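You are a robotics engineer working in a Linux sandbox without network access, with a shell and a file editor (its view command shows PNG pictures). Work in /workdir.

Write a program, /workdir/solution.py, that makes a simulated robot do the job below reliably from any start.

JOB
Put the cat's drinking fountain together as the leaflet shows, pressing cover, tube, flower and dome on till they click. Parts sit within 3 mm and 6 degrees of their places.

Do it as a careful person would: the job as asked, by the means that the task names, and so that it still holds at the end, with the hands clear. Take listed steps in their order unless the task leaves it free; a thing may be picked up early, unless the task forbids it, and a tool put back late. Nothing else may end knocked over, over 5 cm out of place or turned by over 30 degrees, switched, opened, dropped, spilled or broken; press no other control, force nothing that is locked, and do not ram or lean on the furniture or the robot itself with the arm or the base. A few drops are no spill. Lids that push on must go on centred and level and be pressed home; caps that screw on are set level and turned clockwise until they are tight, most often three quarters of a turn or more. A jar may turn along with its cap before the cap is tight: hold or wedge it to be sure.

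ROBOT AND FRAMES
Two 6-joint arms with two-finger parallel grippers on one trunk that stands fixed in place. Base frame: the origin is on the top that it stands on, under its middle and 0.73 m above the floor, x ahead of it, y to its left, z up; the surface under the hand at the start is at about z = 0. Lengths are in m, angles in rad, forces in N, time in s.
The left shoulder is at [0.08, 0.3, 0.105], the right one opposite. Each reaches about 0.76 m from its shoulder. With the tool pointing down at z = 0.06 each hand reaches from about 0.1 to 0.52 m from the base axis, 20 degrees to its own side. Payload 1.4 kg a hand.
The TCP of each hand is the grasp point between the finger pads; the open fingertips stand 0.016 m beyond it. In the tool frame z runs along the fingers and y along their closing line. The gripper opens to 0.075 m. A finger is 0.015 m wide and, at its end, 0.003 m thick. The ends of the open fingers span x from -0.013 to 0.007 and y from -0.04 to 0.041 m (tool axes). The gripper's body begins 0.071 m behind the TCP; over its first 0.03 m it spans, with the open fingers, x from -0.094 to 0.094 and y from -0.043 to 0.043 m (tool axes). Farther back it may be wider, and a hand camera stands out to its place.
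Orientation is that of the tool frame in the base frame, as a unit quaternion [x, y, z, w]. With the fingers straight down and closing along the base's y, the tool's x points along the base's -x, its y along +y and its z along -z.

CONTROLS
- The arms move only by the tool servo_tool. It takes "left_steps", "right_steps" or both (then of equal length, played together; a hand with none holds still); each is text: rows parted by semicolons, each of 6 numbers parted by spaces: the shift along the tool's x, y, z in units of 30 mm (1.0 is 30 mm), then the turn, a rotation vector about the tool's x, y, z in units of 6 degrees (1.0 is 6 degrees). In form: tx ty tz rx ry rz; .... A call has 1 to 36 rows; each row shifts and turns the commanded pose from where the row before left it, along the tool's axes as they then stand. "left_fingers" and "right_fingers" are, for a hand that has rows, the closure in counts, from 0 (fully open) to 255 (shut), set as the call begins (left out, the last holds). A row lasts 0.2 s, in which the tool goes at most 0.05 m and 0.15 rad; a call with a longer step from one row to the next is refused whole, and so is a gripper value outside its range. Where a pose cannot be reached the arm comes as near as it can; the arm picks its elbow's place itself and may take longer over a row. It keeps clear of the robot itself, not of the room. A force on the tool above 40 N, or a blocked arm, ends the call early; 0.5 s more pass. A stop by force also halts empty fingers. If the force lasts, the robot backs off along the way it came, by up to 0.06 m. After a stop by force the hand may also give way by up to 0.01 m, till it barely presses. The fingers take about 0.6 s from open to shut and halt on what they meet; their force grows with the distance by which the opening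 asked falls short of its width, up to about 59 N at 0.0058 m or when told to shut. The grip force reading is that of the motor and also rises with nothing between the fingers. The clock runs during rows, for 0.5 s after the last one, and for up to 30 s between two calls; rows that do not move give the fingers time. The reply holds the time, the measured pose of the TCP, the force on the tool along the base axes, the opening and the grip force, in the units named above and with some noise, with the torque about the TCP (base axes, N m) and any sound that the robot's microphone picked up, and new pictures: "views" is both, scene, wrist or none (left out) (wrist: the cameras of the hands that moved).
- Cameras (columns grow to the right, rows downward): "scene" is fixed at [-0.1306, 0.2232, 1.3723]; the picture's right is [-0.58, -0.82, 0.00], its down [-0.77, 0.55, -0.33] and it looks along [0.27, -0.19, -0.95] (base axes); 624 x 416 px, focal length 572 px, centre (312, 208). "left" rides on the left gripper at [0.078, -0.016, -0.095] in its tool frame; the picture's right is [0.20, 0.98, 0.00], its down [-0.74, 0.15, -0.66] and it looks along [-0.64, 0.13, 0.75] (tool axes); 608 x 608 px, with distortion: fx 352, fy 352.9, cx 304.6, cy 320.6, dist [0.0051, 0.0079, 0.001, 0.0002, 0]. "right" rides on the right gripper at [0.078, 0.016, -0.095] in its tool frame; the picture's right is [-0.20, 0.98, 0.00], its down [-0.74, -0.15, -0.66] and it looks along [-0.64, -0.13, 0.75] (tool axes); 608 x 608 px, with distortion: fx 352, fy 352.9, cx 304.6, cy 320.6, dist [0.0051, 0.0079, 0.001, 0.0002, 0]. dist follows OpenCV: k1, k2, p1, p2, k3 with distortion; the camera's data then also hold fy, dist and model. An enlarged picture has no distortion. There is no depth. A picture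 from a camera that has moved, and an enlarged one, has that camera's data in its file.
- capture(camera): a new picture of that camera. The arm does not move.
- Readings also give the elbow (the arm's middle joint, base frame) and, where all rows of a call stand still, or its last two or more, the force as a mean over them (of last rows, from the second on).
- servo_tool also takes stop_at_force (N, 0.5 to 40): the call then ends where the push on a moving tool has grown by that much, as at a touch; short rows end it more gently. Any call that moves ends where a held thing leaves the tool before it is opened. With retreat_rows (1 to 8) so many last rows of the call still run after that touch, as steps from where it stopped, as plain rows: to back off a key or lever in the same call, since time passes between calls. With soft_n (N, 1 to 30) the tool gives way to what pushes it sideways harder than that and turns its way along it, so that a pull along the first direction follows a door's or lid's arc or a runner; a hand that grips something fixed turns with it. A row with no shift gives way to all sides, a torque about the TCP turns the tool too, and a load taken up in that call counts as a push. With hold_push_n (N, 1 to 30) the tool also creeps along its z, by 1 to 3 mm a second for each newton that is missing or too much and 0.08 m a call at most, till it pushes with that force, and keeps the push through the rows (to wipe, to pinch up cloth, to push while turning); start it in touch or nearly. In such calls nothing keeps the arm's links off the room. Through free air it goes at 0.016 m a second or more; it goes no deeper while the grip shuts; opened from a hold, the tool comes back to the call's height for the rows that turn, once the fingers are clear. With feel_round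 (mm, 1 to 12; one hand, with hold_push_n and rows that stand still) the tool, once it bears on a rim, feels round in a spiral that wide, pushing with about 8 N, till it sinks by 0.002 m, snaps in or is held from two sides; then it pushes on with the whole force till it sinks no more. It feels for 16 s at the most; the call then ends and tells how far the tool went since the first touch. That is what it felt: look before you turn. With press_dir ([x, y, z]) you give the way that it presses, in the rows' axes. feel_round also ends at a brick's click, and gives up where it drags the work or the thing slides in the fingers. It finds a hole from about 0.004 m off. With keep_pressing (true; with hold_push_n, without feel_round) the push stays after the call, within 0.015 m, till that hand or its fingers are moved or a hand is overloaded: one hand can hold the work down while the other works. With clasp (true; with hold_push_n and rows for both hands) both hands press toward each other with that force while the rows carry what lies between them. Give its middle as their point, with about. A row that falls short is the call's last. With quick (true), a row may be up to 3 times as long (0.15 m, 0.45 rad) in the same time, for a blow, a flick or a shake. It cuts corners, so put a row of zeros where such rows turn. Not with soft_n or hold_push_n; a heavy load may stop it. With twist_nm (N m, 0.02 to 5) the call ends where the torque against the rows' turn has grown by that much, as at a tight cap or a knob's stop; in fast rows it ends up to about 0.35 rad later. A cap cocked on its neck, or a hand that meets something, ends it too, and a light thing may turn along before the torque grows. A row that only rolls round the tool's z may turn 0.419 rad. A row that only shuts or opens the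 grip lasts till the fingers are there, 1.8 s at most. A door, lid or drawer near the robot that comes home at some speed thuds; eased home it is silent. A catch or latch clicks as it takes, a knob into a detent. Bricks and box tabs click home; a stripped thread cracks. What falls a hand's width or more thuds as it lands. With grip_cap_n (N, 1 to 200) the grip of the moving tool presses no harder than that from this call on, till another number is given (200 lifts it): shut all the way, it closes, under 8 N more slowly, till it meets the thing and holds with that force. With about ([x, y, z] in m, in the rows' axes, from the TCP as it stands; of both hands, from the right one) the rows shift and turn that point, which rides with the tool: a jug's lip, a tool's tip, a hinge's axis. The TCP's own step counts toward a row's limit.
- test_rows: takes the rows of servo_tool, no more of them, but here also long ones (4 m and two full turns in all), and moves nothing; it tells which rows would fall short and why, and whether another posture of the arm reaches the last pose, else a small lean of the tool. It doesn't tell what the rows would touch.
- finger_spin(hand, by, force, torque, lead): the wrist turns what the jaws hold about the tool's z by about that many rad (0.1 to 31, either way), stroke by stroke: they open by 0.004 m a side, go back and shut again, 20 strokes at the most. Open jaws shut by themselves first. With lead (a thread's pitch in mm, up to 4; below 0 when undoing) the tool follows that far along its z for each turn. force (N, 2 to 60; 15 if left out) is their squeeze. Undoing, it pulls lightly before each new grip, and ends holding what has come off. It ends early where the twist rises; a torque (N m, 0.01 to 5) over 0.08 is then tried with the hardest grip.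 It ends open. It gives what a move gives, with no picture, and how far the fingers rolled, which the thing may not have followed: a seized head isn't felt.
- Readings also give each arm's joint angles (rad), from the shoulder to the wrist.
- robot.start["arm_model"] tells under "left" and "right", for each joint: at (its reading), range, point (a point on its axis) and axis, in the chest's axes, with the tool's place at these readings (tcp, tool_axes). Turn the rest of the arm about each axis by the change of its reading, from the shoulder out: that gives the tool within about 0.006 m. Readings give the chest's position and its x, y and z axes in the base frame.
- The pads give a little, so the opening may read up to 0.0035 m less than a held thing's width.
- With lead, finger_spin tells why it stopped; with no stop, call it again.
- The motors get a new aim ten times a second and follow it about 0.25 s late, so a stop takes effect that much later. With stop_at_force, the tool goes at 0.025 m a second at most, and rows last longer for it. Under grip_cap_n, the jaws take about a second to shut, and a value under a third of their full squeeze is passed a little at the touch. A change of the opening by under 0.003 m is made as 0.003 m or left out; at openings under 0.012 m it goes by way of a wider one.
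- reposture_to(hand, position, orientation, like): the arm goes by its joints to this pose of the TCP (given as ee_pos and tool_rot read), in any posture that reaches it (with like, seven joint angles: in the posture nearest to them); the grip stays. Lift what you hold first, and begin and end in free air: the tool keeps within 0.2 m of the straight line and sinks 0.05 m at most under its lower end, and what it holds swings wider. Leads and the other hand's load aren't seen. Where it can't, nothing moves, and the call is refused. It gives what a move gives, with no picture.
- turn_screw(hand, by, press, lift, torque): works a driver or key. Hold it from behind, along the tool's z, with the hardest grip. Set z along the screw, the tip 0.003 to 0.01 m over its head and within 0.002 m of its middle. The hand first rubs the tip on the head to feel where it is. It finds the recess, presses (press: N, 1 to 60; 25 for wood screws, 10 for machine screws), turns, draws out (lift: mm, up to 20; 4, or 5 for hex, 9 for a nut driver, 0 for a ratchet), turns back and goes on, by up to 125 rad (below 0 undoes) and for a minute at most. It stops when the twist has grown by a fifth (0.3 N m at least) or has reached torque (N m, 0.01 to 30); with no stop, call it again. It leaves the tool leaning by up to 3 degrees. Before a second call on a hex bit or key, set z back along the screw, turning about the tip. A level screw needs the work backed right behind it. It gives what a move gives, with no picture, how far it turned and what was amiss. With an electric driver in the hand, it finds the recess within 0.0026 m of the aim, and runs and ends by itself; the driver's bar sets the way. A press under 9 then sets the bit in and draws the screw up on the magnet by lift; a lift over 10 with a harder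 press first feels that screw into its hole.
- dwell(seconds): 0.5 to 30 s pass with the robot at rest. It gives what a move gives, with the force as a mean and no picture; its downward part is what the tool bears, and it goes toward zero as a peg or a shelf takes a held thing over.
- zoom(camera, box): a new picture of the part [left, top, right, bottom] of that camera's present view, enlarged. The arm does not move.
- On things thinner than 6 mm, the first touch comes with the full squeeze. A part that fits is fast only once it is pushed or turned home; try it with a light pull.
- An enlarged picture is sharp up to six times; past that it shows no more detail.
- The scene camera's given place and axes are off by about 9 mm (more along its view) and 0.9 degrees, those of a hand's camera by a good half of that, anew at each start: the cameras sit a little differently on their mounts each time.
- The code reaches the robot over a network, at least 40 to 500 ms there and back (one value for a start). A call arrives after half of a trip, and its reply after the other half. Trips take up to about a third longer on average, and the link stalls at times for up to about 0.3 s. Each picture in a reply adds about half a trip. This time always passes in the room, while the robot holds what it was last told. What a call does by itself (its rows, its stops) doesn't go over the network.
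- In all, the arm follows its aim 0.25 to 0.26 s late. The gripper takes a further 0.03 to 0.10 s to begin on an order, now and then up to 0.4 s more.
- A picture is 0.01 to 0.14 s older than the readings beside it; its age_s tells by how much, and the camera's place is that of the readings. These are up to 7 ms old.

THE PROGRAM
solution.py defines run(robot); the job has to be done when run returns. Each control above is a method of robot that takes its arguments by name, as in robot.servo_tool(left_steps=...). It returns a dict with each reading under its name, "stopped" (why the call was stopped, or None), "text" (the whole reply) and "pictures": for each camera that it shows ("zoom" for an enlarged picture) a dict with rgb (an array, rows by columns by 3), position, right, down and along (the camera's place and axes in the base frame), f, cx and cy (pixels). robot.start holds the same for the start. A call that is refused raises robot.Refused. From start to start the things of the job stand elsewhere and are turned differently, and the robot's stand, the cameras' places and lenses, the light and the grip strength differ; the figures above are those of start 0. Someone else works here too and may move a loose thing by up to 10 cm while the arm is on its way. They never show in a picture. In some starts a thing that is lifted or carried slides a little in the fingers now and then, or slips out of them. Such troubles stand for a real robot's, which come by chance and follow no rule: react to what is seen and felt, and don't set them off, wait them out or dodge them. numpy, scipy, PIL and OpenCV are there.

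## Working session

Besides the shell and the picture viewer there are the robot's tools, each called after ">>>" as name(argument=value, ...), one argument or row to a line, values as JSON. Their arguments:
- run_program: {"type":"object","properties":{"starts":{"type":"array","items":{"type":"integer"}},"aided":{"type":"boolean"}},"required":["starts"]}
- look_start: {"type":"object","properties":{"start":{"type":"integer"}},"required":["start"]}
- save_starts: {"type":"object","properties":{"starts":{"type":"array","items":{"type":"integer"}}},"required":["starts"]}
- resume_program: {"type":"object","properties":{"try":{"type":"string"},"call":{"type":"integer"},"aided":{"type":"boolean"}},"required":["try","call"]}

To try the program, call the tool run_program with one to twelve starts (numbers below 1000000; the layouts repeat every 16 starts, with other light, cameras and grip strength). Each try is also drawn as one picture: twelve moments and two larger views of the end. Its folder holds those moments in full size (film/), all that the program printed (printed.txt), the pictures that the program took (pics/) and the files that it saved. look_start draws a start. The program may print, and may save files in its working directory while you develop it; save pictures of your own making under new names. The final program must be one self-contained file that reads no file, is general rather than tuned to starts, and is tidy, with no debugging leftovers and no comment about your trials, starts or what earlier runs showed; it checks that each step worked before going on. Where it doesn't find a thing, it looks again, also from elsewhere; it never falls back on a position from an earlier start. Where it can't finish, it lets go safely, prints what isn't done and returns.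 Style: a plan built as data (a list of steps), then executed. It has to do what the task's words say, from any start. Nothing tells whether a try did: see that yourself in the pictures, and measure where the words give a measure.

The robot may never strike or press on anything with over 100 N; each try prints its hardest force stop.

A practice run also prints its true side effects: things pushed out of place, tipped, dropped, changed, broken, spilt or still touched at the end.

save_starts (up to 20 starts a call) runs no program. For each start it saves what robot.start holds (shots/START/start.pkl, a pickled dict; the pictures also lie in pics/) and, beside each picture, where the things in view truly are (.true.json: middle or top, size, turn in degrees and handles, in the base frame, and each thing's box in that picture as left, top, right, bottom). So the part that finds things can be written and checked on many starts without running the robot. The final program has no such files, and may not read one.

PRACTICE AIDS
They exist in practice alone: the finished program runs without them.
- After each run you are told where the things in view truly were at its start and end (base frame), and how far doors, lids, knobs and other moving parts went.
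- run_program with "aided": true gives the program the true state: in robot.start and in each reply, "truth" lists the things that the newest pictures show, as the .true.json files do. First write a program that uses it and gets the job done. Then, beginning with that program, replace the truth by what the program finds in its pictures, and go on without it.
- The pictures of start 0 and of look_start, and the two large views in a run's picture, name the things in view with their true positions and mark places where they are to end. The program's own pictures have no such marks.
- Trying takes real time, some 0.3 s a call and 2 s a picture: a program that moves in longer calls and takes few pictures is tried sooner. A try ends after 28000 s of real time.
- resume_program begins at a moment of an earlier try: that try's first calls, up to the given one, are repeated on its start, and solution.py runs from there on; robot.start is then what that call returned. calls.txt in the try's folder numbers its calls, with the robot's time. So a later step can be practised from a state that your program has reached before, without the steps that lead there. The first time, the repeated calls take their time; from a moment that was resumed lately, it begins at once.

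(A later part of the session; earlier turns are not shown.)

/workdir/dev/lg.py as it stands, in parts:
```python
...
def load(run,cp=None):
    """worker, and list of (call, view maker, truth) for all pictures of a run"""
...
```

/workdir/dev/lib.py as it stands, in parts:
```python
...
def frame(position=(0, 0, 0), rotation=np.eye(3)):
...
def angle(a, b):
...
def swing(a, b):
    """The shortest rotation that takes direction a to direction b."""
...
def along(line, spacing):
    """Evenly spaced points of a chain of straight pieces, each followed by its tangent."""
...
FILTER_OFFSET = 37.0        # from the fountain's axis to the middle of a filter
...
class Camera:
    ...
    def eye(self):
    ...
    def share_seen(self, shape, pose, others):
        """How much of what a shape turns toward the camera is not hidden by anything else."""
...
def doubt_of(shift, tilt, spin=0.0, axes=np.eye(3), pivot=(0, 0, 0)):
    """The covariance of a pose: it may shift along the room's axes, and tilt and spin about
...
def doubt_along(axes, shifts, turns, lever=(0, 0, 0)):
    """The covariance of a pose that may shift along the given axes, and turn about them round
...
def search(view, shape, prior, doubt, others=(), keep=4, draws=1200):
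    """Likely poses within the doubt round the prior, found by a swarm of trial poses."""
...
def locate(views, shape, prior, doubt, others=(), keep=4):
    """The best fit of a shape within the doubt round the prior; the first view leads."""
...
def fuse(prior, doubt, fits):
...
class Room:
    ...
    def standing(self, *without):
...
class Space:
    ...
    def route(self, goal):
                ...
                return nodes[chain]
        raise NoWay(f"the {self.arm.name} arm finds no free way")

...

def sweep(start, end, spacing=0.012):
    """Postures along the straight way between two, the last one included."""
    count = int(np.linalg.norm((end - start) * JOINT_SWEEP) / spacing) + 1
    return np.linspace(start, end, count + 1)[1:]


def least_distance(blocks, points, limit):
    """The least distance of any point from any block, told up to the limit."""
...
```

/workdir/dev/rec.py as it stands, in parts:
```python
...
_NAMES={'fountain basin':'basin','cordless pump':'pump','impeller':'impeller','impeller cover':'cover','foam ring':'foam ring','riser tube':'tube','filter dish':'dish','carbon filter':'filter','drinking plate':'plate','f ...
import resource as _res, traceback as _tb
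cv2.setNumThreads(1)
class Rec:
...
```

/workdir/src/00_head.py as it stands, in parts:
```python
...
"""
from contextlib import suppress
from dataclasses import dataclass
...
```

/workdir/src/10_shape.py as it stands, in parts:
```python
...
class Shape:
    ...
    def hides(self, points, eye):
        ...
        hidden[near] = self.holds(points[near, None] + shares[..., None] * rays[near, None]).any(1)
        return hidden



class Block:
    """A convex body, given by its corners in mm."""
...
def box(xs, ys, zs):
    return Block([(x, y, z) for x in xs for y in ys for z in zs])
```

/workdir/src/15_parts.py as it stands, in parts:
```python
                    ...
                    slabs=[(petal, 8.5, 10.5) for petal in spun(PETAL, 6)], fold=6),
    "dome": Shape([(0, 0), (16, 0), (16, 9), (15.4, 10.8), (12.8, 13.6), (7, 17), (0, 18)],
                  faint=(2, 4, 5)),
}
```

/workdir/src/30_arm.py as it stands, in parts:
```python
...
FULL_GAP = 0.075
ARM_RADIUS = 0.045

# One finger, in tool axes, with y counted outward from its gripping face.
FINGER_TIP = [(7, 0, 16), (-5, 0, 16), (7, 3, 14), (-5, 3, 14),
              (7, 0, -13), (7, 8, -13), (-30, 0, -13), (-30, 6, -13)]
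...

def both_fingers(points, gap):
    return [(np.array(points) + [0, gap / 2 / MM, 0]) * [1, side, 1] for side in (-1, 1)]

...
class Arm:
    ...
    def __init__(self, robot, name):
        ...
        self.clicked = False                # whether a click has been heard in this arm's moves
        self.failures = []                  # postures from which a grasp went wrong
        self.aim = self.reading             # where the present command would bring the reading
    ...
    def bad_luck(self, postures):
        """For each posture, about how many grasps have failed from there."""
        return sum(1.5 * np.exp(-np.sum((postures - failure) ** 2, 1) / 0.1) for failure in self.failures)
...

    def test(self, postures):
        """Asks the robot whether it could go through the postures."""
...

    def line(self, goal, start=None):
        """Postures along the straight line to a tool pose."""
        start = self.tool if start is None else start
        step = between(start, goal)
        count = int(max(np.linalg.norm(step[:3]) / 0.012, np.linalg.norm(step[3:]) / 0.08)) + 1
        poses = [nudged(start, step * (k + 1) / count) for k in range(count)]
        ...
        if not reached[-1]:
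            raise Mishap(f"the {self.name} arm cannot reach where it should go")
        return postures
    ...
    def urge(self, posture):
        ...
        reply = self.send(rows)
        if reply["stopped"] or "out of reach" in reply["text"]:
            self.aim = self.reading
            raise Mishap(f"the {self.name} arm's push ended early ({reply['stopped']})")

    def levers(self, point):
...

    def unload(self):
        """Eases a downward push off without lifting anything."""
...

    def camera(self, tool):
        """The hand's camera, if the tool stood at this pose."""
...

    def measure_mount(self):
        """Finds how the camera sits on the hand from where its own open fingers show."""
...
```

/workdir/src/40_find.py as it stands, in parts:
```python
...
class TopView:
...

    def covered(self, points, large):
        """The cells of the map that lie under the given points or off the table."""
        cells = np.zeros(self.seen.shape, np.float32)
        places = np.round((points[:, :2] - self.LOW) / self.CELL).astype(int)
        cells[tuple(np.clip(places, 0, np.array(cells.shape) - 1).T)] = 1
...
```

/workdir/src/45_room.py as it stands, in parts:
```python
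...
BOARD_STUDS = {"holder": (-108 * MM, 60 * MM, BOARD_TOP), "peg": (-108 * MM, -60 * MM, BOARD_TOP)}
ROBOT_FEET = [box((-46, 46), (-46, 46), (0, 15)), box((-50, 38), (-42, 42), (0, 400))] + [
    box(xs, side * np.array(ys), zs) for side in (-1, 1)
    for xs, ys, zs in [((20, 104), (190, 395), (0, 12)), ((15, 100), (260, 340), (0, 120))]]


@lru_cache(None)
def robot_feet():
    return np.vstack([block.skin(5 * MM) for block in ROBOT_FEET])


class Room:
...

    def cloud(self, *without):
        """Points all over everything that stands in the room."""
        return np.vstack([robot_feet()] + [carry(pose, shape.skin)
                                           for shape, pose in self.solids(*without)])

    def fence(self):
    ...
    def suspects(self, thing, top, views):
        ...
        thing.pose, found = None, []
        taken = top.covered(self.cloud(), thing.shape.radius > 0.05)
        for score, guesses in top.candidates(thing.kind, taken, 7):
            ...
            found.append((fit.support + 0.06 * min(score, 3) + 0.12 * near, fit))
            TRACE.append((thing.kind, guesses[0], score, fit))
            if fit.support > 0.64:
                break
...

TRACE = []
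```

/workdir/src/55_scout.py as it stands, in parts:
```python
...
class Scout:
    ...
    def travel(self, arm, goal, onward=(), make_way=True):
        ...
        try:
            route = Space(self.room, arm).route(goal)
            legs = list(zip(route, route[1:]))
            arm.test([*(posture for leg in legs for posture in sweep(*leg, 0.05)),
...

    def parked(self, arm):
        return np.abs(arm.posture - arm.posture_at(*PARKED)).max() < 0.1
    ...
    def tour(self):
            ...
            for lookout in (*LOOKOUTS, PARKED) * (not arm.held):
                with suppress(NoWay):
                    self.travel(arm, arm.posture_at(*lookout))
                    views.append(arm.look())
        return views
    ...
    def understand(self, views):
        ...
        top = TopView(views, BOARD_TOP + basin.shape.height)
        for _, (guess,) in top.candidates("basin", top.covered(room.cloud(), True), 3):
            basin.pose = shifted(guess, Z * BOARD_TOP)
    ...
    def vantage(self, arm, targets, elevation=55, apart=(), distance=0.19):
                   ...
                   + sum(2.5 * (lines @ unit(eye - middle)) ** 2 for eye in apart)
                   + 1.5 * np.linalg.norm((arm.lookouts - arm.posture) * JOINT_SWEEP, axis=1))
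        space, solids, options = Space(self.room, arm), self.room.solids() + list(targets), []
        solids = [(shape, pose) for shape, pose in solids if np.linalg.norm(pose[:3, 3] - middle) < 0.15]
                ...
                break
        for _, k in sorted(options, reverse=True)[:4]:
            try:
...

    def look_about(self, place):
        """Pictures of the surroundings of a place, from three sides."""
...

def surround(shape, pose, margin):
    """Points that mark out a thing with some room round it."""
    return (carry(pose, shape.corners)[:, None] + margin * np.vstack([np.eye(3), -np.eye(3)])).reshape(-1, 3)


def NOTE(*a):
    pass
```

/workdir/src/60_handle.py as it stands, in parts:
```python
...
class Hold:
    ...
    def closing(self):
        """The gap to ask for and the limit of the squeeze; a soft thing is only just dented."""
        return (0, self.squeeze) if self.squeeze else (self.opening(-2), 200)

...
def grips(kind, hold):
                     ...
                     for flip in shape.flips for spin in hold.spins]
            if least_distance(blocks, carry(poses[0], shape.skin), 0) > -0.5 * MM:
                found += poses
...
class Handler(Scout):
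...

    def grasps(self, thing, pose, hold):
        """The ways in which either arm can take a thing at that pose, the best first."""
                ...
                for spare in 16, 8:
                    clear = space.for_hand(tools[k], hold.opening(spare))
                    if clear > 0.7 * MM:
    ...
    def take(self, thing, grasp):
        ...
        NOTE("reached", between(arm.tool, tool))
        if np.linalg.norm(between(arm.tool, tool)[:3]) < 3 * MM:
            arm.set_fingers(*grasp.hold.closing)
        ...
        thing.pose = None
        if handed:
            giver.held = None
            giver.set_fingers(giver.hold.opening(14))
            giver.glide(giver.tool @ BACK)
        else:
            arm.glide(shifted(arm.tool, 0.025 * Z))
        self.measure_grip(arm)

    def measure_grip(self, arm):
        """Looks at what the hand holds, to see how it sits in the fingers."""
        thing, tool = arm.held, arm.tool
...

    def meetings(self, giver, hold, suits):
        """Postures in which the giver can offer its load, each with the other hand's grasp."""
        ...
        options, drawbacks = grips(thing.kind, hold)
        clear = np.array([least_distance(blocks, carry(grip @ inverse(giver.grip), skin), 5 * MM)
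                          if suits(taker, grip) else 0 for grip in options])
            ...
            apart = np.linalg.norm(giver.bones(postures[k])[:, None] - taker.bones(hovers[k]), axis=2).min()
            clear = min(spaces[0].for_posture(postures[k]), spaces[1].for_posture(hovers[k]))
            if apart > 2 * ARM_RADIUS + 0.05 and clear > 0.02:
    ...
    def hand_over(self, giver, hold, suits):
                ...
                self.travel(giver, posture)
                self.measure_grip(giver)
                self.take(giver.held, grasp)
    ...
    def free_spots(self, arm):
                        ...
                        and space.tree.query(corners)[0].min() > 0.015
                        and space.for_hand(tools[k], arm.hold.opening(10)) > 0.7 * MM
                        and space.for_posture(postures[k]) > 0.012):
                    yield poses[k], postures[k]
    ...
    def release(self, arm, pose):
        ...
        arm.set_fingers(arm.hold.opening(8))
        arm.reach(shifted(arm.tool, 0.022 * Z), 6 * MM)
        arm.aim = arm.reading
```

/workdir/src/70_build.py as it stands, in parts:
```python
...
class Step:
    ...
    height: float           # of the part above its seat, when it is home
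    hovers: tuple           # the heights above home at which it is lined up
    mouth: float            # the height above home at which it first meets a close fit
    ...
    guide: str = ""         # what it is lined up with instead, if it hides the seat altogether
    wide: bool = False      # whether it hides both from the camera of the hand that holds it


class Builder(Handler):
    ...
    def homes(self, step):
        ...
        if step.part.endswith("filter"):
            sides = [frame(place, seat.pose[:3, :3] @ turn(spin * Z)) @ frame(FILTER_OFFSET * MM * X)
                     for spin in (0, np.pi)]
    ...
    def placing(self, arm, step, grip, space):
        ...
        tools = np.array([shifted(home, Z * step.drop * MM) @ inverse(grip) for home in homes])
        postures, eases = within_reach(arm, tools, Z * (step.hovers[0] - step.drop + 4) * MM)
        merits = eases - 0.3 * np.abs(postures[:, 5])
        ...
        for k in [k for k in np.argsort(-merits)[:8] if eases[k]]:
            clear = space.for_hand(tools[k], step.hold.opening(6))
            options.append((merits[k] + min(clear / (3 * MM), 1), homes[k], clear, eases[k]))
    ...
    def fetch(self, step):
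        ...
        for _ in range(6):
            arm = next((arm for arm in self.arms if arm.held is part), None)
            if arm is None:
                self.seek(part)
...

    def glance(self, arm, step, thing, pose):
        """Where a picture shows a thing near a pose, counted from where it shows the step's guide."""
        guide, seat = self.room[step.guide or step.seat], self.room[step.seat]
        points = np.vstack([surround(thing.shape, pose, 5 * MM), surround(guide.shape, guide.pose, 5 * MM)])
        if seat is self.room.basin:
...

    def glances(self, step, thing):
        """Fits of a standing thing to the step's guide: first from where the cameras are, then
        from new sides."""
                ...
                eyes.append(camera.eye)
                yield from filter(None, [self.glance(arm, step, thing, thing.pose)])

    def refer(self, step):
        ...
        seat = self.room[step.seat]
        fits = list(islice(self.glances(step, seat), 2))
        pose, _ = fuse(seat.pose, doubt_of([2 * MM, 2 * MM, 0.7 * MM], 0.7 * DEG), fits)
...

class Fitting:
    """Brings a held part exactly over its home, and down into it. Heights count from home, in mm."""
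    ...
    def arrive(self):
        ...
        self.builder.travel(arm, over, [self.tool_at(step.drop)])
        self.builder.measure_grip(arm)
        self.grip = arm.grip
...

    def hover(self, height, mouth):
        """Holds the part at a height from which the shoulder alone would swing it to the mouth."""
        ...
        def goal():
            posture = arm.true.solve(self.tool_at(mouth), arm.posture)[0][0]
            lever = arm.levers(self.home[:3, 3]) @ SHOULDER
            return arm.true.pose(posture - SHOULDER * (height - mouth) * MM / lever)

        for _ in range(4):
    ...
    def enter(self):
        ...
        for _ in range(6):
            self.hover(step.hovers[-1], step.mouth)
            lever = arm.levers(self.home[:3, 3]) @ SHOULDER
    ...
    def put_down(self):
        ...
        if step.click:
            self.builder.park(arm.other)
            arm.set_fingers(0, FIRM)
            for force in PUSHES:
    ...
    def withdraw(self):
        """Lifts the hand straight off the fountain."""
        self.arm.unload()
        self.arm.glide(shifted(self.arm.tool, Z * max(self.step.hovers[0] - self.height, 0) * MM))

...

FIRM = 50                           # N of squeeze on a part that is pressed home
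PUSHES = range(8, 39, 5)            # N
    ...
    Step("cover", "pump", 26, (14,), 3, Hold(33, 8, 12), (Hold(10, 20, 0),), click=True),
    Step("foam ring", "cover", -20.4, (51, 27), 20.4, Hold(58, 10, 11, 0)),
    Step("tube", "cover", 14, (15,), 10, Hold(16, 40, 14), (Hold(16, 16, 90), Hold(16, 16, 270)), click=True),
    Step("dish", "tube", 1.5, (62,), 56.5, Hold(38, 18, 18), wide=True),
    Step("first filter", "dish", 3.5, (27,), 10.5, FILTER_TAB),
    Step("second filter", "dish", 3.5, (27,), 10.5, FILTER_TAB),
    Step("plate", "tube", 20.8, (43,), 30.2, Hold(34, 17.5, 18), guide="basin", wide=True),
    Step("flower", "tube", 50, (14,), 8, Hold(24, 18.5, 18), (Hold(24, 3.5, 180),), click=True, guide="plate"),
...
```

```bash
cd /workdir && cp -r src src_ctx7
python - <<'E'
import re
def sub(path,old,new,count=1):
    s=open(path).read()
    assert s.count(old)>=1,(path,old)
    open(path,'w').write(s.replace(old,new,count))
sub('src/00_head.py','from contextlib import suppress','import re\nfrom contextlib import suppress')
sub('src/10_shape.py','''    return Block([(x, y, z) for x in xs for y in ys for z in zs])
''','''    return Block([(x, y, z) for x in xs for y in ys for z in zs])


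def post(radius, bottom, top):
    ring = np.c_[polar(radius, np.arange(12) * 30 * DEG), np.zeros(12)]
    return Block(np.vstack([ring + bottom, ring + top]))


def surround(shape, pose, margin):
    """Points that mark out a thing with some room round it."""
    sides = margin * np.vstack([np.eye(3), -np.eye(3)])
    return (carry(pose, shape.corners)[:, None] + sides).reshape(-1, 3)

''')
sub('src/10_shape.py','        return hidden\n\n\n\n','        return hidden\n\n\n')
sub('src/15_parts.py','''    "dome": Shape([(0, 0), (16, 0), (16, 9), (15.4, 10.8), (12.8, 13.6), (7, 17), (0, 18)],
                  faint=(2, 4, 5)),''','''    "dome": Shape([(0, 0), (16, 0), (16, 9), (15.4, 10.8), (12.8, 13.6), (7, 17), (0, 18)],
                  faint=(2, 3, 4, 5)),''')
sub('src/45_room.py','''ROBOT_FEET = [box((-46, 46), (-46, 46), (0, 15)), box((-50, 38), (-42, 42), (0, 400))] + [
    box(xs, side * np.array(ys), zs) for side in (-1, 1)
    for xs, ys, zs in [((20, 104), (190, 395), (0, 12)), ((15, 100), (260, 340), (0, 120))]]


@lru_cache(None)
def robot_feet():
    return np.vstack([block.skin(5 * MM) for block in ROBOT_FEET])
''','''TRUNK = [post(47, (0, 0, 0), (0, 0, 46)), box((-39, 39), (-39, 39), (0, 96)),
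         post(20, (0, 0, 90), (-140, 0, 400))]
ARM_FOOT = [box((20, 104), (190, 395), (0, 12)), box((15, 100), (260, 340), (0, 120))]


@lru_cache(None)
def robot_clouds():
    trunk, foot = (np.vstack([block.skin(5 * MM) for block in blocks]) for blocks in (TRUNK, ARM_FOOT))
    return [trunk, foot, foot * [1, -1, 1]]
''')
sub('src/45_room.py','''    def cloud(self, *without):
        """Points all over everything that stands in the room."""
        return np.vstack([robot_feet()] + [carry(pose, shape.skin)
                                           for shape, pose in self.solids(*without)])
''','''    def clouds(self, *without):
        """Points all over each body that stands in the room."""
        return robot_clouds() + [carry(pose, shape.skin) for shape, pose in self.solids(*without)]
''')
sub('src/45_room.py','top.covered(self.cloud(), ','top.covered(self.clouds(), ')
sub('src/45_room.py','            TRACE.append((thing.kind, guesses[0], score, fit))\n','')
sub('src/45_room.py','\n\nTRACE = []\n','')
sub('src/40_find.py','''    def covered(self, points, large):
        """The cells of the map that lie under the given points or off the table."""''','''    def covered(self, clouds, large):
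        """The cells of the map that lie under the clouds of points or off the table."""''')
sub('src/40_find.py','np.round((points[:, :2] - self.LOW) / self.CELL)','np.round((np.vstack(clouds)[:, :2] - self.LOW) / self.CELL)')
sub('src/55_scout.py','top.covered(room.cloud(), True)','top.covered(room.clouds(), True)')
sub('src/55_scout.py','''

def surround(shape, pose, margin):
    """Points that mark out a thing with some room round it."""
    return (carry(pose, shape.corners)[:, None] + margin * np.vstack([np.eye(3), -np.eye(3)])).reshape(-1, 3)
''','')

# ---- arm
A='src/30_arm.py'
s=open(A).read()
a=s.index('    def test(self, postures):'); b=s.index('    def line(self, goal, start=None):')
s=s[:a]+'''    def obstacle(self, postures):
        """Asks the robot which is the first of the postures that it could not get to, if any."""
        try:
            text = self.robot.test_rows(**self.steps(self.rows(postures, np.inf)[0]))["text"]
        except self.robot.Refused:
            return 0
        row = re.search(r"row (\\d+)", text)
        NOTE("test", self.name, len(postures), text[:200]) if row else None
        return int(row[1]) - 1 if row else None

    def follow(self, postures):
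        """Moves through the postures."""
        rows, poses = self.rows(postures, 0.04)
        for first in range(0, len(rows), 36):
            reply = self.send(rows[first:first + 36])
            if "left the tool" in str(reply["stopped"]):
                return self.go_on(postures)
            self.aim = poses[first:first + 36][-1]
            short = np.linalg.norm(between(self.aim, self.reading)[:3]) > 0.025
            if short or reply["stopped"] or "fell short" in reply["text"] or "out of reach" in reply["text"]:
                NOTE("cut", reply["text"][:200])
                self.aim = self.reading
            if short or reply["stopped"]:
                raise Mishap(f"the {self.name} arm's move ended early ({reply['stopped']})")

    def go_on(self, postures):
        """Takes up a move that was broken off for a lost load, unless the load is really lost."""
        self.aim = self.reading
        for arm in self, self.other:
            if arm.held:
                arm.measure_grip()
        done = np.argmin(np.linalg.norm((np.array(postures) - self.posture) * JOINT_SWEEP, axis=1))
        if done + 1 < len(postures):
            self.follow(postures[done + 1:])

'''+s[b:]
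s=s.replace('''    def line(self, goal, start=None):
        """Postures along the straight line to a tool pose."""
        start = self.tool if start is None else start
        step = between(start, goal)
''','''    def line(self, goal):
        """Postures along the straight line to a tool pose."""
        start, step = self.tool, between(self.tool, goal)
''')
s=s.replace('raise Mishap(f"the {self.name} arm cannot reach where it should go")','raise NoWay(f"the {self.name} arm cannot reach where it should go")')
a=s.index('    def unload(self):'); b=s.index('    def camera(self, tool):')
s=s[:a]+'''    def tip_down(self, depth):
        """The turn of the shoulder alone that sinks the tool by that much."""
        return SHOULDER * depth / (self.levers(self.tool[:3, 3]) @ SHOULDER)

    def rise(self, height):
        """Lifts the tool straight up; the shoulder makes up for what that leaves it short."""
        goal = shifted(self.tool, Z * height)
        try:
            self.glide(goal)
        except NoWay:
            self.aim = self.reading
        for _ in range(4):
            short = (goal - self.tool)[2, 3]
            if short < 3 * MM:
                return
            self.urge(self.command - self.tip_down(short))
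        raise Mishap(f"the {self.name} hand does not come up")

    def set_fingers(self, gap, squeeze=200):
        fingers = {f"{self.name}_fingers": int(np.clip(255 * (1 - gap / FULL_GAP), 0, 255))}
        for _ in range(3):
            if not self.send(np.zeros((4 if gap else 7, 6)), grip_cap_n=squeeze, **fingers)["stopped"]:
                return
            self.aim = self.reading

'''+s[b:]
s=s.replace('''    def measure_mount(self):''','''    def measure_grip(self):
        """Looks at what the hand holds, to see how it sits in the fingers."""
        shape, tool, fits = self.held.shape, self.tool, []
        view = self.look(surround(shape, tool @ self.grip, 8 * MM))
        lever = tool[:3, :3] @ (PAD - self.grip[:3, 3])
        for slack in 1, 2.5, 4:
            doubt = doubt_along(tool[:3, :3], np.array([2 * slack, 0.5, 2 * slack]) * MM,
                                np.array([1.5, 5 * slack, 1.5]) * DEG, lever)
            fits.append(locate([view], shape, tool @ self.grip, doubt))
            if fits[-1].support > 0.48:
                break
        fit = max(fits, key=lambda fit: fit.support)
        grip = inverse(tool) @ fit.pose
        NOTE("grip", self.held, fit, [view], between(self.grip, grip))
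        slide = np.linalg.norm(carry(grip @ inverse(self.grip), PAD) - PAD)
        if not self.hold.squeeze and (fit.support < 0.3 or slide > 0.013):
            raise self.slipped()
        if fit.support > 0.4:
            self.grip = grip

    def measure_mount(self):''')
s=s.replace('ARM_RADIUS = 0.045\n','''ARM_RADIUS = 0.045
JOINT_SWEEP = np.array([0.4, 0.4, 0.35, 0.25, 0.2, 0.1])    # about how far a joint swings the hand
PAD = np.array([1, 0, 12]) * MM         # the point between the fingertips that takes hold
''')
s=s.replace('''def both_fingers(points, gap):''','''def sweep(start, end, spacing=0.012):
    """Postures along the straight way between two, the last one included."""
    count = int(np.linalg.norm((end - start) * JOINT_SWEEP) / spacing) + 1
    return np.linspace(start, end, count + 1)[1:]


def both_fingers(points, gap):''')
s=s.replace('''        if reply["stopped"] or "out of reach" in reply["text"]:
            self.aim = self.reading
            raise Mishap(f"the {self.name} arm's push''','''        if reply["stopped"] or "out of reach" in reply["text"]:
            NOTE("cut", reply["text"][:200])
            self.aim = self.reading
            raise Mishap(f"the {self.name} arm's push''')
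s=s.replace('''        """For each posture, about how many grasps have failed from there."""''','''        """For each posture, about how many things have gone wrong from there."""''')
s=s.replace('# postures from which a grasp went wrong','# postures from which something went wrong')
open(A,'w').write(s)
E
cat > src/50_space.py <<'E'


# ---------------------------------------------------------------- keeping clear

def thinned(points, spacing):
    cells = np.round(points / spacing).astype(np.int64) @ [1, 1 << 16, 1 << 32]
    return points[np.unique(cells, return_index=True)[1]]


def distances(blocks, points, limit):
    """How far each point is from the nearest of the blocks, told up to the limit."""
    found = np.full(len(points), float(limit))
    for block in blocks:
        low, high = block.hull.min_bound - limit, block.hull.max_bound + limit
        near = np.all((points > low) & (points < high), 1)
        found[near] = np.minimum(found[near], block.distance(points[near]))
    return found


class Space:
    """The free room for one arm. Its measures are the clearances from the floor and from each
    body, the other arm last, told up to ENOUGH."""
    ENOUGH = 0.022

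    def __init__(self, room, arm, without=(), alone=False):
        self.room, self.arm = room, arm
        clouds = room.clouds(*without) + [room.fence()] + ([] if alone else [arm.other.cloud()])
        clouds = [thinned(cloud, 2.5 * MM) for cloud in clouds]
        self.points = np.vstack(clouds)
        self.owners = np.repeat(1 + np.arange(len(clouds)), [len(cloud) for cloud in clouds])
        self.tree = cKDTree(self.points)
        self.other_tree = None if alone else cKDTree(clouds[-1])

    def tally(self, lowest, indices, gaps):
        least = np.full(self.owners[-1] + 1, self.ENOUGH)
        least[0] = np.min(lowest[:, 2] - self.room.floor(lowest), initial=self.ENOUGH)
        near = gaps < self.ENOUGH
        np.minimum.at(least, self.owners[indices[near]], gaps[near])
        return least

    def for_hand(self, tool, gap):
        blocks = hand_blocks(round(gap / MM))
        corners = carry(tool, np.vstack([block.hull.points for block in blocks]))
        low, high = corners.min(0) - self.ENOUGH, corners.max(0) + self.ENOUGH
        near = np.flatnonzero(self.points[:, 2] > low[2])
        near = near[np.all((self.points[near] > low) & (self.points[near] < high), 1)]
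        local = carry(inverse(tool), self.points[near])
        return self.tally(corners, near, distances(blocks, local, self.ENOUGH))

    def for_points(self, points, radius=0.0):
        gaps, indices = self.tree.query(points, distance_upper_bound=self.ENOUGH + radius)
        return self.tally(points - radius * Z, indices, gaps - radius)

    def for_posture(self, posture):
        """For the hand, the rest of the arm and the load, one after the other."""
        arm, tool, bones = self.arm, self.arm.true.pose(posture), self.arm.bones(posture)
        gaps = [self.for_hand(tool, arm.gap), self.for_points(bones[9:], ARM_RADIUS)]
        if self.other_tree:
            gaps[1][-1] = min(self.ENOUGH, self.other_tree.query(bones)[0].min() - ARM_RADIUS)
        if arm.held:
            skin = arm.held.shape.skin
            gaps.append(self.for_points(carry(tool @ arm.grip, skin[::max(1, len(skin) // 700)])))
        return np.concatenate(gaps)

    def route(self, goal, onward, tries):
        """A chain of postures from where the arm is to the goal. The robot has to agree to it,
        and to the onward postures."""
        ends, refused = np.array([self.arm.posture, goal]), []
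        places = self.arm.true.pose(ends)[:, :3, 3]
        slack = np.array([self.for_posture(end) for end in ends]) - 1.5 * MM

        @lru_cache(None)
        def roomy(*posture):
            apart = np.linalg.norm(places - self.arm.true.pose(np.array(posture))[:3, 3], axis=1)
            needed = np.minimum(0.016, (slack + 0.12 * apart[:, None]).min(0))
            return np.all(self.for_posture(np.array(posture)) > needed)

        def free(posture):
            return all(span(posture, place) > size for place, size in refused) and roomy(*posture)

        for _ in range(tries):
            chain = self.chain(ends, free)
            spacing = max(0.04, span(chain[:-1], chain[1:]).sum() / (33 - len(chain)))
            way = [posture for leg in zip(chain, chain[1:]) for posture in sweep(*leg, spacing)]
            obstacle = self.arm.obstacle([*way, *onward])
            if obstacle is None:
                return chain
            if obstacle >= len(way) - 1:
                break
            refused.append((way[obstacle], min(0.07, 0.8 * span(ends, way[obstacle]).min())))
        raise NoWay(f"the {self.arm.name} arm is not let through")

    def chain(self, ends, free):
        """The shortest chain of free postures between two ends."""
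        if all(map(free, sweep(*ends))):
            return ends
        nodes, checked = np.vstack([ends, self.raised(ends)]), set()
        costs = span(nodes[:, None], nodes) + 0.06
        for _ in range(500):
            lengths, before = dijkstra(costs, indices=1, return_predecessors=True)
            if np.isinf(lengths[0]):
                break
            chain = [0]
            while chain[-1] != 1:
                chain.append(before[chain[-1]])
            for a, b in zip(chain, chain[1:]):
                if b != 1 and not free(nodes[b]):
                    costs[b], costs[:, b] = np.inf, np.inf
                    break
                if (a, b) not in checked and not all(map(free, sweep(nodes[a], nodes[b]))):
                    costs[a, b] = costs[b, a] = np.inf
                    break
                checked.add((a, b))
            else:
                return nodes[chain]
        raise NoWay(f"the {self.arm.name} arm finds no free way")

    def raised(self, ends):
        """Postures above the two ends of a route and between them, with the tool tipped outward."""
        random, linkage = np.random.default_rng(0), self.arm.true
        shares = np.r_[np.zeros(90), np.ones(90), random.random(60)]
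        seeds = ends[0] + shares[:, None] * (ends[1] - ends[0])
        goals = []
        for tool in linkage.pose(seeds):
            rise, spread = random.uniform(0.01, 0.16), random.choice([0.15, 0.3, 0.9])
            left = unit(np.cross(Z, tool[:3, 3] - linkage.points[0]))
            up = Z if random.random() < 0.8 else -tool[:3, 2]
            shift = rise * (up + spread * random.standard_normal(3) * [1, 1, 0.3])
            goals.append(nudged(tool, np.r_[shift, -left * random.uniform(0, 4) * rise]))
        postures, reached = linkage.solve(goals, seeds)
        return postures[reached]
E
python - <<'E'
def sub(path,old,new,count=1):
    s=open(path).read()
    assert s.count(old)>=1,(path,old)
    open(path,'w').write(s.replace(old,new,count))
A='/workdir/src/30_arm.py'
sub(A,'''def sweep(start, end, spacing=0.012):
    """Postures along the straight way between two, the last one included."""
    count = int(np.linalg.norm((end - start) * JOINT_SWEEP) / spacing) + 1
    return np.linspace(start, end, count + 1)[1:]
''','''def span(start, end):
    """About how far the hand travels between postures."""
    return np.linalg.norm((end - start) * JOINT_SWEEP, axis=-1)


def sweep(start, end, spacing=0.012):
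    """Postures along the straight way between two, the last one included."""
    return np.linspace(start, end, int(span(start, end) / spacing) + 2)[1:]
''')
sub(A,'np.argmin(np.linalg.norm((np.array(postures) - self.posture) * JOINT_SWEEP, axis=1))','np.argmin(span(self.posture, np.array(postures)))')
E
python -c "import numpy; print(numpy.__version__)"; cd dev; python - <<'E'
import pickle,collections,re
c=collections.Counter()
for run in ('035_start98','035_start99','037_start101'):
    f=open('/workdir/runs/'+run+'/log.pks','rb')
    while True:
        try: n,name,kw,r=pickle.load(f)
        except Exception: break
        if name=='servo_tool':
            for l in r['text'].split('\n'):
                if not l.startswith(('left_','right_','chest','time')): c[re.sub(r'[-\d.]+','#',l)[:230]]+=1
for k,v in c.most_common(14): print(v,k)
E
```

```text
2.3.5
92 right joints allow a turn about the tool's z of: [#, #]
85 left joints allow a turn about the tool's z of: [#, #]
```

```bash
cd /workdir; grep -rhoE ".{0,90}(would meet|out of reach).{0,130}" runs/0[0-3]*/printed.txt runs/0*/notes.txt runs/0*/calls.txt 2>/dev/null | sed -E 's/[-0-9.]+/#/g' | sort | uniq -c | sort -rn | head -8
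```

```text
      1 #read [ # #   # #  #  #] F [#, #, #] gap # None ["right hand out of reach, approached as far as the arm can: row # (row #: the arm would meet the robot's body; short by # m and # rad)", 'the right to
```

```bash
cd /workdir && python - <<'E'
def sub(path,old,new,count=1):
    s=open(path).read()
    assert s.count(old)>=1,(path,old)
    open(path,'w').write(s.replace(old,new,count))
def between(path,a,b,new):
    s=open(path).read(); i=s.index(a); j=s.index(b,i)
    open(path,'w').write(s[:i]+new+s[j:])
sub('src/30_arm.py',' or "fell short" in reply["text"]','')
sub('src/30_arm.py','NOTE("cut", reply["text"][:200])','NOTE("cut", re.findall(".*out of reach.*", reply["text"]))',2)
S='src/55_scout.py'
between(S,'''        try:
            route = Space(self.room, arm).route(goal)''','    def parked(self, arm):','''        make_way = make_way and not arm.other.held and not self.parked(arm.other)
        onward = [arm.true.solve(tool, goal)[0][0] for tool in onward]
        try:
            route = Space(self.room, arm).route(goal, onward, 1 if make_way else 6)
        except NoWay:
            if not make_way:
                raise
            self.park(arm.other)
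            route = Space(self.room, arm).route(goal, onward, 6)
        legs = [(*sweep(start, end, 0.028), end, end) for start, end in zip(route, route[1:])]
        arm.follow(np.vstack(legs)[:-1])

''')
between(S,'''        space, solids, options = Space''','''        for _, k in sorted(options''','''        merits -= 4 * arm.bad_luck(arm.lookouts)
        space, options = Space(self.room, arm), []
        solids = [(shape, pose) for shape, pose in (*self.room.solids(), *targets)
                  if np.linalg.norm(pose[:3, 3] - middle) < 0.15]
        for k in np.argsort(-merits)[:500]:
            if space.for_posture(arm.lookouts[k]).min() > 0.02:
                tool = arm.true.pose(arm.lookouts[k])
                seen = min(arm.camera(tool).share_seen(*target, solids) for target in targets)
                room = space.other_tree.query(carry(tool, hand_skin(75)[::20]))[0].min()
                options.append((merits[k] + 6 * seen + 4 * min(room / 0.06, 1), k))
            if len(options) == 40:
                break
''')
sub(S,'1.5 * np.linalg.norm((arm.lookouts - arm.posture) * JOINT_SWEEP, axis=1))','1.5 * span(arm.posture, arm.lookouts))')
sub(S,'''    def look_about(self, place):''','''    def follow_fountain(self):
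        """Measures anew where the basin stands; what has been built into it goes along."""
        built = [thing for thing in self.room.standing() if thing.fitted or thing is self.room.basin]
        top = self.room["plate"] if self.room["plate"] in built else self.room.basin
        before = top.pose
        try:
            self.seek(top)
            shift = (top.pose - before)[:3, 3] * [1, 1, 0]
        finally:
            top.pose = before
        NOTE("fountain", shift)
        if np.linalg.norm(shift) > 3 * MM:
            for thing in built:
                thing.pose = shifted(thing.pose, shift)

    def look_about(self, place):''')

H='src/60_handle.py'
sub(H,'PAD = np.array([1, 0, 12]) * MM         # the point between the fingertips that takes hold\n','')
sub(H,'least_distance(blocks, carry(poses[0], shape.skin), 0) > -0.5 * MM','distances(blocks, carry(poses[0], shape.skin), 0).min() > -0.5 * MM')
sub(H,'clear = space.for_hand(tools[k], hold.opening(spare))','clear = space.for_hand(tools[k], hold.opening(spare)).min()')
sub(H,'least_distance(blocks, carry(grip @ inverse(giver.grip), skin), 5 * MM)','distances(blocks, carry(grip @ inverse(giver.grip), skin), 5 * MM).min()')
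sub(H,'min(spaces[0].for_posture(postures[k]), spaces[1].for_posture(hovers[k]))','min(*spaces[0].for_posture(postures[k]), *spaces[1].for_posture(hovers[k]))')
sub(H,'space.for_hand(tools[k], arm.hold.opening(10)) >','space.for_hand(tools[k], arm.hold.opening(10)).min() >')
sub(H,'space.for_posture(postures[k]) > 0.012','space.for_posture(postures[k]).min() > 0.012')
sub(H,'''        if np.linalg.norm(between(arm.tool, tool)[:3]) < 3 * MM:''','''        if np.linalg.norm(between(arm.tool, tool)[:3]) < 4.5 * MM:''')
between(H,'''        if handed:
            giver.held = None''','    def meetings(','''        if handed:
            giver.held = None
            giver.set_fingers(giver.hold.opening(14))
            with suppress(NoWay):
                giver.glide(giver.tool @ BACK)
        else:
            arm.rise(0.022)
        arm.measure_grip()

''')
sub(H,'self.measure_grip(giver)','giver.measure_grip()')
sub(H,'self.measure_grip(arm)','arm.measure_grip()')
sub(H,'''        arm.reach(shifted(arm.tool, 0.022 * Z), 6 * MM)
        arm.aim = arm.reading
''','''        arm.rise(0.02)

    def put_away(self, arm):
        """Stands the load down wherever it can."""
        for spot in islice(self.free_spots(arm), 12):
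            with suppress(NoWay):
                return self.stand_down(arm, *spot)
        raise Mishap(f"there is no place for the {arm.held.kind}")
''')
sub(H,'self.opening(-2), 200','self.opening(-2.3), 200')

B='src/70_build.py'
sub(B,'''    wide: bool = False      # whether it hides both from the camera of the hand that holds it
''','''    wide: bool = False      # whether it hides both from the camera of the hand that holds it
    elevation: float = 45   # from which the other hand's camera watches (degrees)
''')
sub(B,'frame(FILTER_OFFSET * MM * X)','frame((FILTER_OFFSET + 0.8) * MM * X)')
sub(B,'clear = space.for_hand(tools[k], step.hold.opening(6))','clear = space.for_hand(tools[k], step.hold.opening(6)).min()')
sub(B,'''    def glance(self, arm, step, thing, pose):
        """Where a picture shows a thing near a pose, counted from where it shows the step's guide."""
        guide, seat = self.room[step.guide or step.seat], self.room[step.seat]
''','''    def glance(self, arm, step, guide, thing, pose):
        """Where a picture shows a thing near a pose, counted from where it shows the guide."""
        seat = self.room[step.seat]
''')
sub(B,'''    def glances(self, step, thing):
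        """Fits of a standing thing to the step's guide: first''','''    def glances(self, step, guide, thing):
        """Fits of a standing thing to the guide: first''')
sub(B,'self.glance(arm, step, thing, thing.pose)','self.glance(arm, step, guide, thing, thing.pose)')
between(B,'''        fits = list(islice(self.glances(step, seat), 2))''','''class Fitting:''','''        fits = list(islice(self.glances(step, self.room[step.guide], seat), 2))
        pose, _ = fuse(seat.pose, doubt_of([1.5 * MM, 1.5 * MM, 3 * MM], 0.7 * DEG), fits)
        NOTE("refer", len(fits), between(seat.pose, pose))
        seat.pose = shifted(seat.pose, (pose - seat.pose)[:3, 3] * [1, 1, 0])

    def install(self, arm, step):
        """Takes the held part to its place, sets or presses it down and lets go."""
        home = self.placing(arm, step, arm.grip, Space(self.room, arm, alone=True))[0]
        if home is None:
            raise NoWay(f"the {step.part} cannot be brought to its place")
        fitting = Fitting(self, arm, step, home)
        fitting.arrive()
        try:
            fitting.enter()
            fitting.put_down()
        except Mishap:
            if not (step.click and arm.clicked and arm.held):
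                fitting.withdraw()
                raise
        arm.held.fitted = True
        self.release(arm, fitting.home)

    def check(self, step):
        """Makes sure that a part that has been let go sits in its place."""
        part, fits = self.room[step.part], []
        pose = part.pose
        for fit in self.glances(step, self.room[step.seat], part):
            fits.append(fit)
            pose, _ = fuse(part.pose, doubt_of(5 * MM, 5 * DEG, 5 * DEG), fits)
            miss = between(part.pose, pose)
            NOTE("check", miss)
            if np.linalg.norm(miss[:3]) < 2.4 * MM and np.linalg.norm(miss[3:5]) < 3.5 * DEG:
                part.pose = nudged(part.pose, miss * np.eye(6)[5])
                return
        part.pose, part.fitted = pose, False
        raise Mishap(f"the {step.part} does not sit in its place")

    def attempt(self, step, number):
        """One try at a step. After a mishap the fountain may have moved, or the grip be a bad one."""
        part, holder = self.room[step.part], self.holder()
        if holder and number % 3 == 0:
            self.put_away(holder)
        if number:
            with suppress(Mishap):
                self.follow_fountain()
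        if not part.fitted:
            if step.guide and not self.holder():
                self.refer(step)
            self.install(self.fetch(step), step)
        if not step.click:
            self.check(step)

    def build(self, step):
        """Does one step, trying again after a mishap; tells whether it was done."""
        for arm in self.arms:
            arm.failures = []
        for number in range(ATTEMPTS):
            try:
                self.attempt(step, number)
                return True
            except Mishap as mishap:
                print(f"{step.part}: {mishap}")
        return False

    def finish(self):
        """Stands down whatever is still held, and takes both hands clear."""
        for _ in range(3):
            with suppress(Mishap):
                if self.holder():
                    self.put_away(self.holder())
        for arm in self.arms * 2:
            with suppress(Mishap):
                self.park(arm)


''')
sub(B,'''            arm = next((arm for arm in self.arms if arm.held is part), None)
''','''            arm = self.holder()
''')
sub(H,'''    def grasps(self, thing, pose, hold):''','''    def holder(self):
        return next((arm for arm in self.arms if arm.held), None)

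    def grasps(self, thing, pose, hold):''')
between(B,'''        self.builder.measure_grip(arm)''','''    def hover(self''','''        arm.measure_grip()
        self.grip = arm.grip
        arm.settle(self.tool_at(step.hovers[0]), 2 * MM)
        eyes, seen = [] if step.wide else [arm.camera(arm.tool).eye], []
        for _ in range(1 + step.wide):
            self.watch(eyes)
            eyes.append(arm.other.camera(arm.other.tool).eye)
            seen.append(self.measure())
        if not any(seen):
            raise Mishap(f"the {step.part} and its seat cannot be seen")

    def watch(self, eyes):
        """Takes the other hand to where it sees part and guide, and is not in the way down."""
        arm, targets = self.arm, [(self.part.shape, self.pose), (self.guide.shape, self.guide.pose)]
        down = arm.true.solve(self.tool_at(self.step.drop - 10), arm.posture)[0][0]
        for _ in range(4):
            self.builder.vantage(arm.other, targets, self.step.elevation, eyes, 0.22)
            if arm.obstacle([*(arm.posture + 1.5 * SHAKE[:2, None]), arm.posture, down]) is None:
                return
            arm.other.failures.append(arm.other.posture)

    def measure(self):
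        """Looks how the part stands to its seat; tells whether that could be seen."""
        arm, step = self.arm, self.step
        fits = [self.builder.glance(viewer, step, self.guide, self.part, arm.tool @ arm.grip)
                for viewer in ([arm.other] if step.wide else [arm.other, arm])]
        if not all(fits):
            self.mind_slide()
        fits = list(filter(None, fits))
        pose, doubt = fuse(self.pose, self.doubt, fits)
        NOTE("measure", between(self.pose, pose), "to home", between(self.home, pose))
        self.grip, self.doubt = inverse(arm.tool) @ pose, doubt + doubt_of(0.5 * MM, 0.2 * DEG, 0.2 * DEG)
        if self.part.shape.fold != 1:
            self.home = frame(self.home[:3, 3], swing(pose[:3, 2], Z) @ pose[:3, :3])
        return bool(fits)

    def mind_slide(self):
        """Looks whether the part has slid in the fingers, and allows for that."""
        arm, before = self.arm, self.arm.grip
        arm.measure_grip()
        slide = between(before, arm.grip)
        if np.linalg.norm(slide[:3]) > 2.5 * MM or angle(before[:3, 2], arm.grip[:3, 2]) > 3.5 * DEG:
            self.grip = self.grip @ inverse(before) @ arm.grip
            self.doubt = self.doubt + doubt_of(2 * MM, 1 * DEG, 1 * DEG)
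        else:
            arm.grip = before

''')
sub(B,'''            lever = arm.levers(self.home[:3, 3]) @ SHOULDER
            return arm.true.pose(posture - SHOULDER * (height - mouth) * MM / lever)''','''            return arm.true.pose(posture - arm.tip_down((height - mouth) * MM))''')
sub(B,'''            lever = arm.levers(self.home[:3, 3]) @ SHOULDER
            swing_down = (self.height - step.mouth + 3) * MM / lever + 0.022 * np.sign(lever)
            arm.urge(arm.command + SHOULDER * swing_down)''','''            swing_down = arm.tip_down(max(self.height - step.mouth + 3, 1) * MM)
            arm.urge(arm.command + swing_down + 0.022 * np.sign(swing_down))''')
sub(B,'''            self.builder.park(arm.other)
            arm.set_fingers(0, FIRM)''','''            with suppress(NoWay):
                self.builder.park(arm.other)
            arm.set_fingers(0, FIRM)''')
sub(B,'''        self.arm.unload()
        self.arm.glide(shifted(self.arm.tool, Z * max(self.step.hovers[0] - self.height, 0) * MM))''','''        self.arm.rise(max(self.step.hover + 3 - self.height, 0) * MM)''')
s=open(B).read()
s=s.replace('step.hovers[0]','step.hover').replace('step.hovers[-1]','step.hover')
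s=s.replace('    hovers: tuple           # the heights above home at which it is lined up','    hover: float            # the height above home at which it is lined up')
for a,b in [('(12,)','12'),('(23,)','23'),('(14,)','14'),('(51, 27)','48'),('(15,)','15'),('(62,)','62'),('(27,)','27'),('(43,)','43')]: s=s.replace(a,b)
s=s.replace('Hold(38, 18, 18), wide=True)','Hold(38, 18, 18), wide=True, elevation=20)').replace('guide="basin", wide=True)','guide="basin", wide=True, elevation=35)')
s=s.replace('FIRM = 50 ','ATTEMPTS = 7\nFIRM = 50 ')
open(B,'w').write(s)
E
grep -n "PLAN = " -A14 src/70_build.py; grep -n "least_distance\|unload\|arm.test\|\.cloud(" src/*.py dev/rec.py
```

```text
372:PLAN = [
373-    Step("pump", "basin", 8.5, 12, 6, Hold(42, 15, 9)),
374-    Step("impeller", "pump", 11.4, 23, 14.6, Hold(17.5, 20.5, 12, 15, tuple(range(0, 360, 60))),
375-         (Hold(10.3, 5.5, 180, 15),), drop=6),
376-    Step("cover", "pump", 26, 14, 3, Hold(33, 8, 12), (Hold(10, 20, 0),), click=True),
377-    Step("foam ring", "cover", -20.4, 48, 20.4, Hold(58, 10, 11, 0)),
378-    Step("tube", "cover", 14, 15, 10, Hold(16, 40, 14), (Hold(16, 16, 90), Hold(16, 16, 270)), click=True),
379-    Step("dish", "tube", 1.5, 62, 56.5, Hold(38, 18, 18), wide=True, elevation=20),
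380-    Step("first filter", "dish", 3.5, 27, 10.5, FILTER_TAB),
381-    Step("second filter", "dish", 3.5, 27, 10.5, FILTER_TAB),
382-    Step("plate", "tube", 20.8, 43, 30.2, Hold(34, 17.5, 18), guide="basin", wide=True, elevation=35),
383-    Step("flower", "tube", 50, 14, 8, Hold(24, 18.5, 18), (Hold(24, 3.5, 180),), click=True, guide="plate"),
384-    Step("dome", "flower", 18, 14, 8, Hold(32, 7, 18), click=True),
385-]
386-
src/50_space.py:27:        clouds = room.clouds(*without) + [room.fence()] + ([] if alone else [arm.other.cloud()])
```

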